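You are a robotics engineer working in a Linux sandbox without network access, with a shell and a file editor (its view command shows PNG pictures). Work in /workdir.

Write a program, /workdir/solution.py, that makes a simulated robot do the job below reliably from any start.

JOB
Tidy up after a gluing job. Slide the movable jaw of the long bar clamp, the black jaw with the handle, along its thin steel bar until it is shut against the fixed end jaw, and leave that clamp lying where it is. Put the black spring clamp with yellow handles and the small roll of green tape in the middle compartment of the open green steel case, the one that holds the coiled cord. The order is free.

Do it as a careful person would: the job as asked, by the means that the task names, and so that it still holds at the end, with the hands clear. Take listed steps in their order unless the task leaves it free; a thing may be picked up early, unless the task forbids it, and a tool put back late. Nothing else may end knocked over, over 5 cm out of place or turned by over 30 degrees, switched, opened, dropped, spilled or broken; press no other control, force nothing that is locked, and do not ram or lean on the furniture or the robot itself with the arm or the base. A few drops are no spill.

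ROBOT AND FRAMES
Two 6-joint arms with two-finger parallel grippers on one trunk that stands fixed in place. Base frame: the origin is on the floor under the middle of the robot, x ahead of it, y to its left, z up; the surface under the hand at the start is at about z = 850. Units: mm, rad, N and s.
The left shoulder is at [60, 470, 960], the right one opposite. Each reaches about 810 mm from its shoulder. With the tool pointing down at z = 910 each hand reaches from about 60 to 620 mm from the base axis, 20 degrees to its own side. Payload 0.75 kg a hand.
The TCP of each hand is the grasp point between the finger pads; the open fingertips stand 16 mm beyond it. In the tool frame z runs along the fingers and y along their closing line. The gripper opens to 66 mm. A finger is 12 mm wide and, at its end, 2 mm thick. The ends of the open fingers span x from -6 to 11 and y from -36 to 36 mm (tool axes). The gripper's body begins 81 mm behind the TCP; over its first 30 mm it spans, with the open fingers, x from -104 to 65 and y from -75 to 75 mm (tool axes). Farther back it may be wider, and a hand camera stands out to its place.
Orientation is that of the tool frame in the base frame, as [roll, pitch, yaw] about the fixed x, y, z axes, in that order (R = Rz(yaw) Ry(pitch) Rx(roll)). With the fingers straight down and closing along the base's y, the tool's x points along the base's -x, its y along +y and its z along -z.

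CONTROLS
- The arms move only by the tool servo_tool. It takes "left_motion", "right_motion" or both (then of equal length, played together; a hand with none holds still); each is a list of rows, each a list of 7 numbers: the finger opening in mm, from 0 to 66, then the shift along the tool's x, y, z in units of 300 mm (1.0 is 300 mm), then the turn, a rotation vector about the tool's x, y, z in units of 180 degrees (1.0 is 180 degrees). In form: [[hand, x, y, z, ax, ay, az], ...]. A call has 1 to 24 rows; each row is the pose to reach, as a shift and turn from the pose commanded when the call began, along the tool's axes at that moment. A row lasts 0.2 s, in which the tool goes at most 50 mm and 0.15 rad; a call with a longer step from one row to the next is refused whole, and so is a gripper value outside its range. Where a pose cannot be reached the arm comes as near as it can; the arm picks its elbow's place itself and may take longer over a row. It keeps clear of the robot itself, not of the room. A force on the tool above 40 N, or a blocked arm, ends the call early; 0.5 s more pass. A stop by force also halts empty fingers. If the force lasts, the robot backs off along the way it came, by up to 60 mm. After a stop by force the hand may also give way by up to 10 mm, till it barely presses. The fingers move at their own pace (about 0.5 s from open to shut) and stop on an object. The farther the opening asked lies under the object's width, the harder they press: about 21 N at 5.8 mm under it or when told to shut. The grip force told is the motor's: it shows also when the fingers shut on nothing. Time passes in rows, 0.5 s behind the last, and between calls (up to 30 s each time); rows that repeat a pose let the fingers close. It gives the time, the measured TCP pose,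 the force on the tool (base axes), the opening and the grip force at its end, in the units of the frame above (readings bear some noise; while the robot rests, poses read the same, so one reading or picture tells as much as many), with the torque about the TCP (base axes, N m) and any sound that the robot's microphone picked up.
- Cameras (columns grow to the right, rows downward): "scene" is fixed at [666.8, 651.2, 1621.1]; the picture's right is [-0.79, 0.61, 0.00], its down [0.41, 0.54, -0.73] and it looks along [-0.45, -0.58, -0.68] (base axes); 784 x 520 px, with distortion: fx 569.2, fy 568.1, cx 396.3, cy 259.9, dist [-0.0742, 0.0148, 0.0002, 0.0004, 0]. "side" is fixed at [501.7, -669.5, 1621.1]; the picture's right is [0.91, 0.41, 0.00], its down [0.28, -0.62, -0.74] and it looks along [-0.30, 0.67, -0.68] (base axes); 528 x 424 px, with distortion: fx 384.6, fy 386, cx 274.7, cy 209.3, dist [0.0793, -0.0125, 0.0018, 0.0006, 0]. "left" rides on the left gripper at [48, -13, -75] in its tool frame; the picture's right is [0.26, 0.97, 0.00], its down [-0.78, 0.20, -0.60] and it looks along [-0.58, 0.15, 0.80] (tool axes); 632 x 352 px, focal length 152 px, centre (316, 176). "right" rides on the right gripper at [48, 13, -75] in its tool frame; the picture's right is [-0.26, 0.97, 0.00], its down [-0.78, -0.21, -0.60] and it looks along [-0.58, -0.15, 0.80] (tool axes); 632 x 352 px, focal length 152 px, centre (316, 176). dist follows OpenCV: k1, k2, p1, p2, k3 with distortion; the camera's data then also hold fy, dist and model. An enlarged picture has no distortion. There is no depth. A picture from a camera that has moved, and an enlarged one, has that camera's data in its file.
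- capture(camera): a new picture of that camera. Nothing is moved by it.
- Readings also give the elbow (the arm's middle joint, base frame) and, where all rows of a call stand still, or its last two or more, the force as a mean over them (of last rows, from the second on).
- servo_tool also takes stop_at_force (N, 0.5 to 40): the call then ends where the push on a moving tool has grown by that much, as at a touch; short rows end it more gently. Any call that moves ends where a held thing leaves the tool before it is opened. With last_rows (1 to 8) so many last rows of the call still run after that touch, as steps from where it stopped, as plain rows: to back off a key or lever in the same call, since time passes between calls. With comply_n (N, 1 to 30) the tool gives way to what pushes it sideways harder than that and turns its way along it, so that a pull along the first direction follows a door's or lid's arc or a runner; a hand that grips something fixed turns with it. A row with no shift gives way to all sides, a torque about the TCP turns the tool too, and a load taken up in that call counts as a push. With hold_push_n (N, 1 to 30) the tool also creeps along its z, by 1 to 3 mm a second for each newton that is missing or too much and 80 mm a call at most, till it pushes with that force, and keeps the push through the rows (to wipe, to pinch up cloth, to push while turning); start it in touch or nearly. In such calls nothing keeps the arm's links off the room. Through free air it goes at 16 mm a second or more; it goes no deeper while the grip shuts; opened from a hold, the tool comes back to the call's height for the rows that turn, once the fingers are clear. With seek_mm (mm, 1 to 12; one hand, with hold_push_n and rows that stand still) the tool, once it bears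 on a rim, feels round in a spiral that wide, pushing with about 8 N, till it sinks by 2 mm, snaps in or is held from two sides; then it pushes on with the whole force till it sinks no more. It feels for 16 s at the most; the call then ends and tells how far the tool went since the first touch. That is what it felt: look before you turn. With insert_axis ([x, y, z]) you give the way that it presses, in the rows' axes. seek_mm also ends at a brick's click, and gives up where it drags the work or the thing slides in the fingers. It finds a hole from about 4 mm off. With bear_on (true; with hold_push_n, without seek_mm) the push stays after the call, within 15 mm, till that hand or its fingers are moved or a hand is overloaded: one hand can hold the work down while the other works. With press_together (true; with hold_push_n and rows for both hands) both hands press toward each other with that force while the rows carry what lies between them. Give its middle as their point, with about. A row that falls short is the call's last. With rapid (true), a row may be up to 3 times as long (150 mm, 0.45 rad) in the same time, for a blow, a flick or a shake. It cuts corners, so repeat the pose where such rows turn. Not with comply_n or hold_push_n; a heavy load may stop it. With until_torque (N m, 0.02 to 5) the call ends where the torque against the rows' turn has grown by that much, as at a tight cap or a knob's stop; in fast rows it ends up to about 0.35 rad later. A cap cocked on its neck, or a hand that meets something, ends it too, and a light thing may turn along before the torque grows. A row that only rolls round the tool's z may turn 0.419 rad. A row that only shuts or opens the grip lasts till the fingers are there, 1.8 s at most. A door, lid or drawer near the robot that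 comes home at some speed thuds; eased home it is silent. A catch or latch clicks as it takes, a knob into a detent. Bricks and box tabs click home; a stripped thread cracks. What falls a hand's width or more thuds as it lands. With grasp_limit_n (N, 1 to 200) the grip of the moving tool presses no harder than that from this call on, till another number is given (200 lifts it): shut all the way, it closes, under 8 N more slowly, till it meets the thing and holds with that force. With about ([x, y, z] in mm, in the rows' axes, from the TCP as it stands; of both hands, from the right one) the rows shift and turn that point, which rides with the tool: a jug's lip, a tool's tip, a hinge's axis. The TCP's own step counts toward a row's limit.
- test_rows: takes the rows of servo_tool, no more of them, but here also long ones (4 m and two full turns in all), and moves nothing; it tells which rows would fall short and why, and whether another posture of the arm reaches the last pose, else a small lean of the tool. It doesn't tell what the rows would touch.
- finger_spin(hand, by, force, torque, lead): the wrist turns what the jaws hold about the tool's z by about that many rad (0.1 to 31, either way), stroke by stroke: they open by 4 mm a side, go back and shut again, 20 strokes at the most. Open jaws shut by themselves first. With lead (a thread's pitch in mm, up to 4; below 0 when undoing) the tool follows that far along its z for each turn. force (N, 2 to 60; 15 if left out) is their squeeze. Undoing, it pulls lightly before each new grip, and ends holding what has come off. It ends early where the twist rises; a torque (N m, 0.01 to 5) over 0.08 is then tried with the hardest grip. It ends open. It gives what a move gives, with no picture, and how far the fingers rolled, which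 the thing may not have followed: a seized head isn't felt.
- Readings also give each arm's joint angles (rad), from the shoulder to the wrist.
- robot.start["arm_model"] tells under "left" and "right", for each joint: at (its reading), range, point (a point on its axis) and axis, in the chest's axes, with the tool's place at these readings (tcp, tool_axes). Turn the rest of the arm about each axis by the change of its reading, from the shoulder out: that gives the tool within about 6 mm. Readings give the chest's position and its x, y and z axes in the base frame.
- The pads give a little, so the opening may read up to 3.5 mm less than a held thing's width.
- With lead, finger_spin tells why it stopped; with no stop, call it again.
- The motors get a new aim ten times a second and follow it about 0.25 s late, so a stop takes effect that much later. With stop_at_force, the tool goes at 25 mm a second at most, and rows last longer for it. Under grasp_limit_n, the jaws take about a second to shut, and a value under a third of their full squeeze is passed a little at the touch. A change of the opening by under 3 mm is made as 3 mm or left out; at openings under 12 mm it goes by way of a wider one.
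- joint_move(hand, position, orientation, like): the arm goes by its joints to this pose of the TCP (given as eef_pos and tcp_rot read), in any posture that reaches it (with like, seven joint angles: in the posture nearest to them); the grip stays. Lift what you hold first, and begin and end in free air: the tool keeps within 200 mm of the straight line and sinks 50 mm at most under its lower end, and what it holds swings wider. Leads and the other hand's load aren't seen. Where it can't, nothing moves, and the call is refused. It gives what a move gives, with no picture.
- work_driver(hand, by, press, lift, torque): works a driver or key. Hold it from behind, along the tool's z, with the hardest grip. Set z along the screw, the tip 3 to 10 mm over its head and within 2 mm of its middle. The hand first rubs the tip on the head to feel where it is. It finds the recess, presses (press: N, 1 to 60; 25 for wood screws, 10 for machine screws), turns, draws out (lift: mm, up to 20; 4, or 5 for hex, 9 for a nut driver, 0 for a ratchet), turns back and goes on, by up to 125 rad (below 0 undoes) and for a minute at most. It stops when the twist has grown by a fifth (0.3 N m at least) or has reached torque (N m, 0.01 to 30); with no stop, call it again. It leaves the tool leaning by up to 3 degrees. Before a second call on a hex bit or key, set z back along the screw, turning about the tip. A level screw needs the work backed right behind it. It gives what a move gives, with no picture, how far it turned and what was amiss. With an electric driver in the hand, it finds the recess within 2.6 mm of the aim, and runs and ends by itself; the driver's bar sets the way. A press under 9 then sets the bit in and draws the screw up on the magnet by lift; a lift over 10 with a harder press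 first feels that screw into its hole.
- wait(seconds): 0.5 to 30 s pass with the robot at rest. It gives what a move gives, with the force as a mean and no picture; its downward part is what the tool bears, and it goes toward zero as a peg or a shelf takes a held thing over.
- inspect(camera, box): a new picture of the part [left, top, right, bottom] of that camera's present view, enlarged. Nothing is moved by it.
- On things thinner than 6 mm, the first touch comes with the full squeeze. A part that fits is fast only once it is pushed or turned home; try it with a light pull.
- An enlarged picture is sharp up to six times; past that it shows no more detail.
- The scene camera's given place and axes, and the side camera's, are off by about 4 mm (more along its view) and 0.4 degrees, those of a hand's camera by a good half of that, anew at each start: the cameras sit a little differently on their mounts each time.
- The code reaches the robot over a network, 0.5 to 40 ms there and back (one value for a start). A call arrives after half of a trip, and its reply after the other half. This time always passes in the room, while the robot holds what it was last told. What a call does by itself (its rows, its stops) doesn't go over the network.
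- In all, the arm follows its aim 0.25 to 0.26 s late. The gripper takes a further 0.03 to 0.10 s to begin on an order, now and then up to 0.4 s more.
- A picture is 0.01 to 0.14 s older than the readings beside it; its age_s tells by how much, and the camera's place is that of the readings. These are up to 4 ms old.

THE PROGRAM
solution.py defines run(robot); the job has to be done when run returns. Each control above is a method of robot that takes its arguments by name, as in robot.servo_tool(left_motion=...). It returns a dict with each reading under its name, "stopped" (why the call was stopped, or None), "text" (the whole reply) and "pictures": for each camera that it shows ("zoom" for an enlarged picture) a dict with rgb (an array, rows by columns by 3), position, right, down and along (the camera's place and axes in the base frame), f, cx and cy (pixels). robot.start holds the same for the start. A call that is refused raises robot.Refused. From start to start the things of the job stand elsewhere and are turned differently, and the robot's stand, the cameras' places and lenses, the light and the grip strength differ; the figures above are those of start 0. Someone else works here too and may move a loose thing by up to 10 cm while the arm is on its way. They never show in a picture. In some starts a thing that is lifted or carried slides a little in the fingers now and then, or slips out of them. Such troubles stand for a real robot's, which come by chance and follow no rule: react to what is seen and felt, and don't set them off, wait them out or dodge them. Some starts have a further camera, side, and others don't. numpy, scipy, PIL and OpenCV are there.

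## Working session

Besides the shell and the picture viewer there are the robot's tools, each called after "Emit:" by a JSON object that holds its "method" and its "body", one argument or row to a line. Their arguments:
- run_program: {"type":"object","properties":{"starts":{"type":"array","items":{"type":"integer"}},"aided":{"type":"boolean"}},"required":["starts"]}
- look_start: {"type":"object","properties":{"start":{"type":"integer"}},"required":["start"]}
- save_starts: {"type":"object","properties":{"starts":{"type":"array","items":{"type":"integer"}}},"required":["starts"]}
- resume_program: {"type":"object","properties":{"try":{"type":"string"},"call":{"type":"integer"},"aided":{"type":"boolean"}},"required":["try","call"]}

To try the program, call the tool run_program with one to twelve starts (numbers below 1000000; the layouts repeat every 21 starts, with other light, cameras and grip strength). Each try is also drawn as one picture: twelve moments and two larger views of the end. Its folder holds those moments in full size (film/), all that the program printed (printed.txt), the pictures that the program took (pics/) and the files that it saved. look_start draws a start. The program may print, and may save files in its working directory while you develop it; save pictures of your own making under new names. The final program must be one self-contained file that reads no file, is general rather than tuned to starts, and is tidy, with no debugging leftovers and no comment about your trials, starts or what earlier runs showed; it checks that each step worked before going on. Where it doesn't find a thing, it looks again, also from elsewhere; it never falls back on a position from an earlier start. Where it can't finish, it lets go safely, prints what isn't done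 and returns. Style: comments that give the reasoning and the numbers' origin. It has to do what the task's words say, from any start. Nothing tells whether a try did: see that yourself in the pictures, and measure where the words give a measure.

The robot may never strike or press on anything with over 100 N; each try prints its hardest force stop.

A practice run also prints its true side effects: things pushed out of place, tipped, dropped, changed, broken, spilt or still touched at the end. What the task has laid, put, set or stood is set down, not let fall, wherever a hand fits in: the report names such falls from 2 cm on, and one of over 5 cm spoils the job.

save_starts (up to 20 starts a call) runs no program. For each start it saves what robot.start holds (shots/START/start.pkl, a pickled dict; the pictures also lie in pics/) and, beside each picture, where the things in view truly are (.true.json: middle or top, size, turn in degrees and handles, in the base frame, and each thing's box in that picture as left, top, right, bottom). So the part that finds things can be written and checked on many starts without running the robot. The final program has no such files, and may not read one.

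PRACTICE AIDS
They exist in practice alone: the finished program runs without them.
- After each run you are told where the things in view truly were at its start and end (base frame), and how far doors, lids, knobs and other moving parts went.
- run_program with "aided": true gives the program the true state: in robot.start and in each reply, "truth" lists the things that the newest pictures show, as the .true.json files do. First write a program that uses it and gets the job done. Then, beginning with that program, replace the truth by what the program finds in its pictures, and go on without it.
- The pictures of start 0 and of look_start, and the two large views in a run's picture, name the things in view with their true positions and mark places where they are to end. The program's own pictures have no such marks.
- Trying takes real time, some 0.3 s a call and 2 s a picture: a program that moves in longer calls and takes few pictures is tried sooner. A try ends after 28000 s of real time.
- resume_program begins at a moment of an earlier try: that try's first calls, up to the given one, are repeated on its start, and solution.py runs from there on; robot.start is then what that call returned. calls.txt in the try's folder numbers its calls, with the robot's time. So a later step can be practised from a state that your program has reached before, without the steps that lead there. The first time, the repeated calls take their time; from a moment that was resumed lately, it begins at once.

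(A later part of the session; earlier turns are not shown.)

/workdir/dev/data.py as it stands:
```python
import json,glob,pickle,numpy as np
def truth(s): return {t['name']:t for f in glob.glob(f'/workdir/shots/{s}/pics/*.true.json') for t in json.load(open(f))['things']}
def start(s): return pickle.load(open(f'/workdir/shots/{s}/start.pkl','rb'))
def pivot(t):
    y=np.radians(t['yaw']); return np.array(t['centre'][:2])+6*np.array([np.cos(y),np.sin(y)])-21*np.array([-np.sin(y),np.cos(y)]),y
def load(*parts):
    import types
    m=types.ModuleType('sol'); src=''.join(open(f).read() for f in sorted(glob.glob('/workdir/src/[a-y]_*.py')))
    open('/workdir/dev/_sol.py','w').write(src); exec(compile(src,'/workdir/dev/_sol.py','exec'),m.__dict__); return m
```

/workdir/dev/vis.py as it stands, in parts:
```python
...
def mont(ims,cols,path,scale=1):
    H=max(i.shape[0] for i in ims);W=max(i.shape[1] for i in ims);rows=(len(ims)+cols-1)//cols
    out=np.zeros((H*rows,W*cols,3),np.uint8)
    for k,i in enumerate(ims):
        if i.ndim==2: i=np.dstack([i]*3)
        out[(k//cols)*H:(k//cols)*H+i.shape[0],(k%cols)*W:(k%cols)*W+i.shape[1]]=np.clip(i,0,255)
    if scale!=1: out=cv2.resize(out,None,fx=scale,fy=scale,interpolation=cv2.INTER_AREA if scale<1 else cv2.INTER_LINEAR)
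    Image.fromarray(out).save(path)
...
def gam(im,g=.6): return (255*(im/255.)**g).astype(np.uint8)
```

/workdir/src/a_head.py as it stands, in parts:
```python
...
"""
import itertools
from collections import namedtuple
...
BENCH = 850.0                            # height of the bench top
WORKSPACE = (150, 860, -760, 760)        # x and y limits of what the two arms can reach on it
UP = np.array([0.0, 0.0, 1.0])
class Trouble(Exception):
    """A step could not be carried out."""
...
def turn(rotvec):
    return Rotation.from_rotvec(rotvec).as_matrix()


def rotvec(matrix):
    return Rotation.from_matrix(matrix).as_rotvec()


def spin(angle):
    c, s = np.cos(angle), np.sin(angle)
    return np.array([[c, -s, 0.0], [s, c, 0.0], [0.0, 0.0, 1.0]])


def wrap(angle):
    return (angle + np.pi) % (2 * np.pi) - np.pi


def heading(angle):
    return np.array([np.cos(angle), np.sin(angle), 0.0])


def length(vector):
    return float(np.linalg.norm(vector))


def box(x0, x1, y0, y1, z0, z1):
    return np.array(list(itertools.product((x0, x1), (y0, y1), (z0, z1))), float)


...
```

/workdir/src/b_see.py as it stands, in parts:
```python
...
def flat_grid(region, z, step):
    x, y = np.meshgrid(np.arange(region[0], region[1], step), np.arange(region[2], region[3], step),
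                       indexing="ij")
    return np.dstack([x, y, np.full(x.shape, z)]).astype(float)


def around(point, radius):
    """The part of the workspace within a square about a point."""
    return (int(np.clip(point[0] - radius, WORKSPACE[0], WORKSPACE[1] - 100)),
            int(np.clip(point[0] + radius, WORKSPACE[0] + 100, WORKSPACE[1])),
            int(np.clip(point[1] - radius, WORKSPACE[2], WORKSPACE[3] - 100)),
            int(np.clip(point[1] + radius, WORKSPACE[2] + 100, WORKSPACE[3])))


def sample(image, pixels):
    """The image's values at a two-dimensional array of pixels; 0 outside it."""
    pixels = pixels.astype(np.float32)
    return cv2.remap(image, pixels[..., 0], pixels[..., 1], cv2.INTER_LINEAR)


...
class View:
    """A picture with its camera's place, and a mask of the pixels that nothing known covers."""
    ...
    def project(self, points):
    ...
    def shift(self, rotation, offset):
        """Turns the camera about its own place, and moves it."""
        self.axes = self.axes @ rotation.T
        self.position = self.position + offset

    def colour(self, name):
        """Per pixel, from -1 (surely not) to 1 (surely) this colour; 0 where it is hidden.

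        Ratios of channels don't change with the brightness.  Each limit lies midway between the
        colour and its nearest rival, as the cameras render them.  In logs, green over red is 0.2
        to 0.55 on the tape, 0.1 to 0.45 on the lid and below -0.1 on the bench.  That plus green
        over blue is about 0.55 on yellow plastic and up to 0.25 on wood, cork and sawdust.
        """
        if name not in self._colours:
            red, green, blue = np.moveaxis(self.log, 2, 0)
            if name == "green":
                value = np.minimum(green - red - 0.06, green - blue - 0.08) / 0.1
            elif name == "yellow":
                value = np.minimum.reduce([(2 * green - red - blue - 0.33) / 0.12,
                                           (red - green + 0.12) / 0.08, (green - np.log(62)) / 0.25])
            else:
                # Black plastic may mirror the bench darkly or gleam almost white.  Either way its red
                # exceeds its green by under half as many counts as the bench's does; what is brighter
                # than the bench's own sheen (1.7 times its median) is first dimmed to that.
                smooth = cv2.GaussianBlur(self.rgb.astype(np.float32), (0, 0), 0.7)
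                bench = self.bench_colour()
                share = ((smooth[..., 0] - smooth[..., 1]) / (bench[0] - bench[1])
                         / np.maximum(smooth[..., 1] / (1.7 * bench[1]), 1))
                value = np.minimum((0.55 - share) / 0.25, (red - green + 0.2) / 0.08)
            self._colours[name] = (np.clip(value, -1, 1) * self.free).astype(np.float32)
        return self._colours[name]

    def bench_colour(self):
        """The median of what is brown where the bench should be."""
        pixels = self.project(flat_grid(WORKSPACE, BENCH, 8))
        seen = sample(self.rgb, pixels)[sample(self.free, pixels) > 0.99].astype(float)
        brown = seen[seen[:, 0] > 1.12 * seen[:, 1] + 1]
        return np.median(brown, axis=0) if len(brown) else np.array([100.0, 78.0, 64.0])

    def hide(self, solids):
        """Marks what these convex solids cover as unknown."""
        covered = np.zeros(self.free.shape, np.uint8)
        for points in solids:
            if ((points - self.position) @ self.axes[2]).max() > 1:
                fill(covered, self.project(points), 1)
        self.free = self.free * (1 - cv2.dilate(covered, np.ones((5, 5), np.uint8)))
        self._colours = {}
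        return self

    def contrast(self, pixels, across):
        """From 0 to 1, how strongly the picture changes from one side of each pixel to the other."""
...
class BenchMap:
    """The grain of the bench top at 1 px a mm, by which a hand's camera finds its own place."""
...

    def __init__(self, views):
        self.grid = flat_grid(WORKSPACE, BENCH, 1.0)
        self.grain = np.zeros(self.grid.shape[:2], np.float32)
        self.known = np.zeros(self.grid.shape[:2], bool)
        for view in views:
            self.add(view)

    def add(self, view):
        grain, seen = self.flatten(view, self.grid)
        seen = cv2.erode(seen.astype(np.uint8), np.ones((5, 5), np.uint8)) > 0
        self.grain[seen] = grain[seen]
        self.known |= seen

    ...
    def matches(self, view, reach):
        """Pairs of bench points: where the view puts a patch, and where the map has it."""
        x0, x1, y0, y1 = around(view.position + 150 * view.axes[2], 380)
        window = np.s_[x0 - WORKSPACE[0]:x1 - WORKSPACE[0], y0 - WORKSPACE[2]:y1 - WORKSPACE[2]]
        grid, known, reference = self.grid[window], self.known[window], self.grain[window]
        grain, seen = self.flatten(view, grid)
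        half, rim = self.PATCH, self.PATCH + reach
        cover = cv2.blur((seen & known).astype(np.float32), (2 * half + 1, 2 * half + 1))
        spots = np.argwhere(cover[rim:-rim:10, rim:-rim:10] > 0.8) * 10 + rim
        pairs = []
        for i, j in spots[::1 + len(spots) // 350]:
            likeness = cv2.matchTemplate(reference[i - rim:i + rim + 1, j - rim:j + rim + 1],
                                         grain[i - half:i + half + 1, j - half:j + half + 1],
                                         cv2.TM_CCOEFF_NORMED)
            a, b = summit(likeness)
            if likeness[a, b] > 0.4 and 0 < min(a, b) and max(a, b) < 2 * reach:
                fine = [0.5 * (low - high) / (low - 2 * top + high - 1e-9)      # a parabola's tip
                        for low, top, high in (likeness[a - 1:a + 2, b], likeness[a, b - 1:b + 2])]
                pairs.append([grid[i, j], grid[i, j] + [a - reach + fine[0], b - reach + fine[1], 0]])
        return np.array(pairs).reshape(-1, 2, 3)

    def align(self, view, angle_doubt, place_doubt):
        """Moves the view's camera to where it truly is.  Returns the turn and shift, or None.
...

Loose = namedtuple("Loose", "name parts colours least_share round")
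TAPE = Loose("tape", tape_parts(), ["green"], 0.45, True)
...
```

```bash
cd /workdir; python3 - <<'E'
p='src/b_see.py'; s=open(p).read()
a=s.index("            else:\n                # Black plastic may"); b=s.index("            self._colours[name] = (np.clip(value")
s=s[:a]+'''            elif name == "black":
                value = np.minimum((0.55 - self.redness()) / 0.25, (red - green + 0.2) / 0.08)
            else:
                value = np.minimum(self.redness() - 0.5, 2.1 - self.redness()) / 0.25      # bare bench
'''+s[b:]
a=s.index("    def bench_colour("); b=s.index("    def hide(")
s=s[:a]+'''    def redness(self):
        """Red less green, in counts, as a share of the bench's: under 0.5 on black plastic, whether
        it mirrors the bench or gleams, and over 2 on wood and cork.  What is brighter than the
        bench's own sheen (1.7 times its median) is first dimmed to that."""
        pixels = self.project(flat_grid(WORKSPACE, BENCH, 8))
        seen = sample(self.rgb, pixels)[sample(self.free, pixels) > 0.99].astype(float)
        brown = seen[seen[:, 0] > 1.12 * seen[:, 1] + 1]
        usual = np.median(brown, axis=0) if len(brown) else (100, 78)
        red, green, _ = np.moveaxis(cv2.GaussianBlur(self.rgb.astype(np.float32), (0, 0), 0.7), 2, 0)
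        return (red - green) / (usual[0] - usual[1]) / np.maximum(green / (1.7 * usual[1]), 1)

'''+s[b:]
s=s.replace('''        x0, x1, y0, y1 = around(view.position + 150 * view.axes[2], 380)
''','''        depth = (view.position[2] - BENCH) / max(-view.axes[2, 2], 0.7)
        x0, x1, y0, y1 = around(view.position + depth * view.axes[2], 380)
''')
s=s.replace('''    def __init__(self, views):
        self.grid''','''    def __init__(self):
        self.grid''').replace('''        for view in views:
            self.add(view)
''','')
s=s[:s.index("Loose = namedtuple")].rstrip()+"\n"
open(p,'w').write(s)
E
cat > src/c_hand.py <<'E'


# ------------------------------------------------------------------------------------- hands

class Pose(namedtuple("Pose", "position axes")):
    """Of a hand: its TCP, and the tool's x, y and z as the columns of a matrix."""

    def to_base(self, points):
        return np.asarray(points, float) @ self.axes.T + self.position

    def moved(self, shift):
        return Pose(self.position + shift, self.axes)

    @property
    def lean(self):
        """The rotation vector that swings the fingers from straight down to where they point."""
        axis = np.cross(-UP, self.axes[:, 2])
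        return axis / max(length(axis), 1e-9) * np.arctan2(length(axis), -self.axes[2, 2])

    @property
    def yaw(self):
        x, y, _ = turn(-self.lean) @ self.axes[:, 0]
        return np.arctan2(-y, -x)


def pointing(yaw, lean=(0, 0, 0)):
    """Tool axes with the fingers down and the camera looking along the yaw, then leant."""
    return turn(lean) @ spin(yaw) @ np.diag([-1.0, 1.0, -1.0])


# The gripper in tool axes, measured from enlarged pictures.  A finger's sections from the tip up are
# z, x from, x to, and y from and to beyond half the opening.  Behind come the rail, the motor, the
# camera and the wrist.
FINGER = [(18, -4, 9, 0, 3), (-36, -22, 24, 2, 20), (-45, -25, 27, 4, 34), (-60, -27, 22, 6, 38),
          (-81, -20, 20, 10, 42)]
PALM = [box(-20, 20, -75, 75, -100, -81), box(-104, -20, -22, 22, -130, -84),
        box(40, 65, -24, 24, -95, -70), box(-35, 35, -35, 35, -230, -100)]
WIDE = 66               # the widest opening


def finger_solids(opening):
    solids = []
    for side in (-1, 1):
        sections = [box(x0, x1, side * (opening / 2 + y0), side * (opening / 2 + y1), z, z)[::2]
                    for z, x0, x1, y0, y1 in FINGER]
        solids += [np.stack(pair, 1).reshape(8, 3) for pair in zip(sections, sections[1:])]
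    return solids


@functools.lru_cache(maxsize=None)
def hand_points(opening):
    """Points all through the hand, 14 mm apart at most."""
    clouds = []
    for solid in finger_solids(opening) + PALM:
        cloud = solid.reshape(2, 2, 2, 3)
        for axis in range(3):
            near, far = np.take(cloud, 0, axis), np.take(cloud, 1, axis)
            count = int(np.linalg.norm(far - near, axis=-1).max() / 14) + 2
            cloud = np.linspace(near, far, count, axis=axis)
        clouds.append(cloud.reshape(-1, 3))
    return np.vstack(clouds)


def camera_offset(view, pose):
    """How far a hand's camera sits from its given place (up to 6 mm), in tool axes: the shift by
    which the edges of the wide open fingers fall on edges in its picture."""
    near_side = np.sign((view.position - pose.position) @ pose.axes[:, 1])
    edges = []
    for side in (-1, 1):
        tip, heel = (-2.7, 33.5, 17.4), (7.3, 33.7, 17.7)
        front = ((7.4, 34, 18.8), (22.3, 48, -37)) if side == near_side else (heel, (18.4, 36.7, -34.5))
        edges += [np.linspace(a, b, count) * [1, side, 1]
                  for (a, b), count in (((tip, (-25.5, 39.6, -51.4)), 24), (front, 24), ((tip, heel), 10))]

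    def sharpness(offsets):
        total = 0
        for edge in edges:
            pixels = view.project(pose.to_base(edge - offsets[:, None]))
            run = pixels[:, -1:] - pixels[:, :1]
            across = run[..., ::-1] * [-1, 1] / np.linalg.norm(run, axis=2, keepdims=True)
            total += view.contrast(pixels, across).sum(1)
        return total

    best = np.zeros(3)
    for span, count in ((7, 21), (1, 11)):
        offsets = best + np.array(list(itertools.product(np.linspace(-span, span, count), repeat=3)))
        best = offsets[sharpness(offsets).argmax()]
    return best


class Arm:
    """One arm.  Its poses are true ones, in the map's frame, unless they are called read."""

    HAND = 200          # from the wrist's centre to the TCP
    REACH = 585         # from the shoulder to the wrist: 606 less room for the sag and the errors
    ROLL = 2.9          # of the wrist either way, short of its stop at 3.05

    def __init__(self, robot, side, readings):
        self.robot, self.side, self.readings = robot, side, readings
        self.sign = 1 if side == "left" else -1
        self.shoulder = np.array([60.0, 470.0 * self.sign, 960.0])
        self.opening = WIDE
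        # How the hand lies off its readings.  That comes from the joints, so it is kept in axes
        # that swing with the arm about the shoulder.
        self.twist, self.offset = np.zeros(3), np.zeros(3)
        self.last_fix = None
        self.mount = camera_offset(View(robot.start["pictures"][side]), self.read)

    @property
    def read(self):
        return Pose(np.array(self.readings[self.side + "_eef_pos"], float),
                    Rotation.from_euler("xyz", self.readings[self.side + "_tcp_rot"]).as_matrix())

    @property
    def pose(self):
        return self.corrected(self.read, 1)

    @property
    def width(self):
        return self.readings[self.side + "_grip_width"]

    def bearing(self, point):
        return np.arctan2(point[1] - self.shoulder[1], point[0] - self.shoulder[0])

    def corrected(self, pose, sign):
        """The true pose for a read one (sign 1), or the other way round (-1)."""
        swing = spin(self.bearing(pose.position))
        return Pose(pose.position + sign * swing @ self.offset, turn(sign * swing @ self.twist) @ pose.axes)

    def roll(self, pose):
        return wrap(pose.yaw - self.bearing(pose.position))

    def stretch(self, pose):
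        return length(self.corrected(pose, -1).to_base([0, 0, -self.HAND]) - self.shoulder)

    def reaches(self, pose):
        """A lean takes some of the wrist's roll, about half its own angle."""
        return self.stretch(pose) <= self.REACH and abs(self.roll(pose)) + length(pose.lean) / 2 < self.ROLL

    def leant_out(self, pose, about=(0, 0, 0)):
        """The pose with the fingers swung outward, about a point in tool axes, till the wrist is in reach."""
        point = pose.to_base(about)
        for angle in np.arange(0, 1.0, 0.02):
            axes = turn(angle * heading(self.bearing(point) - np.pi / 2)) @ pose.axes
            leant = Pose(point - axes @ about, axes)
            if self.stretch(leant) <= self.REACH:
                return leant
        raise Trouble(f"the {self.side} arm can't reach {np.round(point)}")

    def solids(self):
        """Hulls of the whole arm, some 45 mm thick each way, for the fixed cameras."""
        pose, cube = self.pose, box(-45, 45, -45, 45, -45, 45)
        joints = [self.shoulder - 100 * UP, self.readings[self.side + "_elbow"], pose.to_base([0, 0, -self.HAND])]
        links = [np.vstack([cube + a, cube + b]) for a, b in zip(joints, joints[1:])]
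        return links + [pose.to_base(np.vstack(PALM) * 1.1), pose.to_base(np.vstack(finger_solids(self.width)))]

    def look(self, bench_map):
        """A view from this hand.  Where it shows enough of the bench, it renews the hand's errors."""
        view = View(self.robot.capture(camera=self.side)["pictures"][self.side])
        read, pose = self.read, self.pose
        camera = (view.position - read.position) @ read.axes + self.mount
        view.shift(pose.axes @ read.axes.T, pose.to_base(camera) - view.position)
        view.hide([pose.to_base(solid) for solid in finger_solids(self.width)])
        near = (self.last_fix is not None and length(read.position - self.last_fix.position) < 70
                and length(rotvec(read.axes @ self.last_fix.axes.T)) < 0.2)
        change = bench_map.align(view, *((0.025, 4) if near else (0.08, 8)))
        if change is not None:
            axes = change[0] @ pose.axes
            swing = spin(self.bearing(read.position))
            self.twist = rotvec(axes @ read.axes.T) @ swing
            self.offset = (view.position - axes @ camera - read.position) @ swing
            self.last_fix = read
        return view

    def line(self, start, goal, pace):
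        """Poses on the straight way, pace mm apart at most.  The wrist rolls clear of its stop."""
        (roll0, lean0), (roll1, lean1) = [(self.roll(pose), pose.lean) for pose in (start, goal)]
        count = int(length(goal.position - start.position) / pace) + 1
        while True:
            poses = []
            for share in np.linspace(0, 1, count + 1):
                position = start.position + share * (goal.position - start.position)
                yaw = self.bearing(position) + roll0 + share * (roll1 - roll0)
                poses.append(Pose(position, pointing(yaw, lean0 + share * (lean1 - lean0))))
            step = max(length(rotvec(a.axes.T @ b.axes)) for a, b in zip(poses, poses[1:]))
            if step < 0.13:         # a row may turn by 0.15
                return poses[1:]
            count = int(count * step / 0.12) + 1

    def send(self, rows, **options):
        reply = self.robot.servo_tool(**{self.side + "_motion": np.array(rows, float).tolist()}, **options)
        self.readings.update(reply)
        return reply["stopped"]

    def grip(self, opening):
        self.opening = float(np.clip(opening, 0, WIDE))
        self.send([[self.opening, 0, 0, 0, 0, 0, 0]] * 2)

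    def move(self, goal, pace=35, **options):
        """One straight move by what is still missing.  Returns why it was stopped, or None."""
        origin = self.read
        poses = self.line(origin, self.corrected(goal, -1), pace)
        for first in range(0, len(poses), 24):
            batch = poses[first:first + 24]
            stopped = self.send([[self.opening, *(pose.position - origin.position) @ origin.axes / 300,
                                  *rotvec(origin.axes.T @ pose.axes) / np.pi] for pose in batch], **options)
            if stopped:
                return stopped
            origin = batch[-1]
        return None

    def go(self, goal, within=2.0, tries=3, **options):
        """Moves, and makes up for what the soft joints leave undone.  Small steps up or down are
        lost in the joints' friction, so twice as much is allowed in height."""
        for _ in range(tries):
            stopped = self.move(goal, **options)
            miss = (goal.position - self.pose.position) * [1, 1, 0.5]
            if stopped or (length(miss) < within and length(rotvec(goal.axes @ self.pose.axes.T)) < 0.05):
                break
        return stopped

    def reach(self, goal, within=2.0, **options):
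        """As go, through free air, where a stop or a wide miss is a trouble."""
        stopped = self.go(goal, within, **options)
        if stopped or length(goal.position - self.pose.position) > 25:
            raise Trouble(f"the {self.side} hand was stopped: {stopped or 'it fell short'}")
E
sed -i 's/^import itertools$/import functools\nimport itertools/' src/a_head.py
cd dev; cat > t_arm.py <<'E'
from data import *
from vis import *
import time
S=load(); np.set_printoptions(precision=1,suppress=True)
class R: pass
ims=[]
for s in range(0,12):
    r=R(); r.start=start(s); rd=dict(r.start)
    r.capture=lambda camera:{'pictures':{camera:r.start['pictures'][camera]}}
    t=time.time(); arms=[S.Arm(r,h,rd) for h in('left','right')]; t1=time.time()
    sv=S.View(r.start['pictures']['scene']).hide([x for a in arms for x in a.solids()])
    M=S.BenchMap(); M.add(sv); t2=time.time()
    for a in arms:
        v=a.look(M); print(s,a.side,a.mount,np.degrees(a.twist),a.offset,a.last_fix is not None,round(t1-t,1),round(t2-t1,1),round(time.time()-t2,1))
    if s<3: ims+=[gam(sv.rgb)*(0.5+0.5*sv.free[...,None]),gam(v.rgb)*(0.5+0.5*v.free[...,None])]
    v=S.View(r.start['pictures']['side']); c=M.align(v,0.012,6); print('  side',c and (np.degrees(S.rotvec(c[0])),c[1]))
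mont(ims,2,'h.png'); print(len(S.hand_points(66)))
E
python3 t_arm.py
```

```text
0 left [ 0.9 -0.4 -4.1] [-0.8  1.6  4.3] [ 2.4  9.8 -3.3] True 0.3 0.3 0.4
0 right [-2.3 -5.1  2. ] [-1.7 -2.6  0.3] [8.6 0.5 2.4] True 0.3 0.3 0.9
  side (array([ 0.3,  0. , -0.2]), array([  8.5, -13.3,   1.3]))
1 left [ 1.8 -0.9 -0.8] [0.6 3.7 1.2] [ 7.1 11.3 -4.1] True 0.3 0.2 0.4
1 right [ 1.7 -2.4 -0.4] [-0.8 -0.3 -2.2] [ -2.8 -11.9  -2.8] True 0.3 0.2 0.9
  side (array([-0.2,  0.3,  0.1]), array([  9.3, -15.8,  -4.7]))
2 left [ 3.  -0.5 -1.5] [-5.2 -0.3 -1.8] [-1.  -5.8  8. ] True 0.3 0.2 0.4
2 right [ 0.5 -0.2  0.4] [ 1.2 -2.1 -2.1] [3.  8.  1.9] True 0.3 0.2 0.9
  side (array([0. , 0.4, 0.5]), array([-3.7,  7.1, -1.7]))
3 left [-1.9 -0.9  2.9] [-1.1 -0.3  3.6] [ 1.7 -1.4  1. ] True 0.3 0.2 0.4
3 right [1.4 1.9 0.2] [ 1.9 -0.8 -2.3] [1.  1.5 4.8] True 0.3 0.2 0.9
  side (array([-0.1, -0.2, -0. ]), array([0.3, 3.5, 5.4]))
4 left [-1.9 -0.7  4.5] [-1.   1.6  1.9] [ 0.7 -4.3 -2.3] True 0.3 0.2 0.4
4 right [1.6 1.9 0.5] [-0.  -0.4  1.3] [-3.   4.9 -2.1] True 0.3 0.2 0.8
  side (array([-0. ,  0.4, -0.2]), array([ -3.8, -10.1, -10.4]))
5 left [ 1.6  0.2 -2.5] [ 1.   2.2 -1.1] [ 2.1 11.7 -0.3] True 0.3 0.2 0.4
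5 right [ 0.2 -0.7 -4.1] [-4.6 -0.9  3. ] [ 10.5 -11.1   0.8] True 0.3 0.2 0.9
  side (array([-0.2,  0.2,  0.1]), array([7.2, 3.4, 2.5]))
6 left [-1.4 -2.1  1.6] [ 3.8 -3.1  3.9] [13.9 -0.8 -1. ] True 0.3 0.1 0.4
6 right [-0.2  0.5 -1.5] [-2.   0.4  1.8] [ 3.9 -8.7  2.7] True 0.3 0.1 0.8
  side (array([-0.1, -0.1,  0.3]), array([ 8.1, -1.8,  3.1]))
7 left [-3.8 -0.4  4.3] [-1.1 -0.   2.8] [1.  0.6 0.6] True 0.3 0.1 0.4
7 right [-0.7  0.5 -0.5] [-2.  -1.2  1.8] [8.9 3.1 1.2] True 0.3 0.1 0.8
  side (array([-0.1, -0.1,  0.2]), array([ 3.1, -1.6, -1.6]))
8 left [-0.5 -3.7 -1.1] [ 2.  -0.8  1.3] [ 5.5 -4.9 -2.3] True 0.3 0.1 0.4
8 right [-0.7  0.9  0.5] [ 1.4  1.4 -1.4] [-4.4 -3.5  1.2] True 0.3 0.1 0.7
  side (array([-0. ,  0.1, -0.3]), array([ 0.6, -2.1,  0.6]))
9 left [ 2.8  0.7 -2.1] [ 1.6 -1.4  0.7] [-1.2 -6.6  5.4] True 0.2 0.1 0.4
9 right [ 0.   2.6 -0.1] [0. 0. 0.] [0. 0. 0.] False 0.2 0.1 0.5
  side (array([-0.1,  0.2, -0.2]), array([-2.5, -1.5, 10.9]))
10 left [-1.9 -1.6  3.3] [-0.4 -0.6 -0.1] [ 3.9 -0.4  3.2] True 0.3 0.1 0.4
10 right [ 1.   0.7 -1.1] [-0.6 -0.4 -0.7] [ 1.3 -0.5  1.6] True 0.3 0.1 0.7
  side (array([-0.3,  0. ,  0.1]), array([7.2, 3.3, 5.8]))
11 left [-3.1 -3.   4.6] [-2.1  1.9 -0.7] [-5.4  6.6  0. ] True 0.3 0.1 0.4
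11 right [ 1.2 -1.9 -1.2] [ 2.7 -0.5 -3.7] [ 1.   3.7 -3.4] True 0.3 0.1 0.8
  side (array([ 0.2, -0.1,  0.4]), array([ 0.6,  4.4, -4.6]))
1468
```

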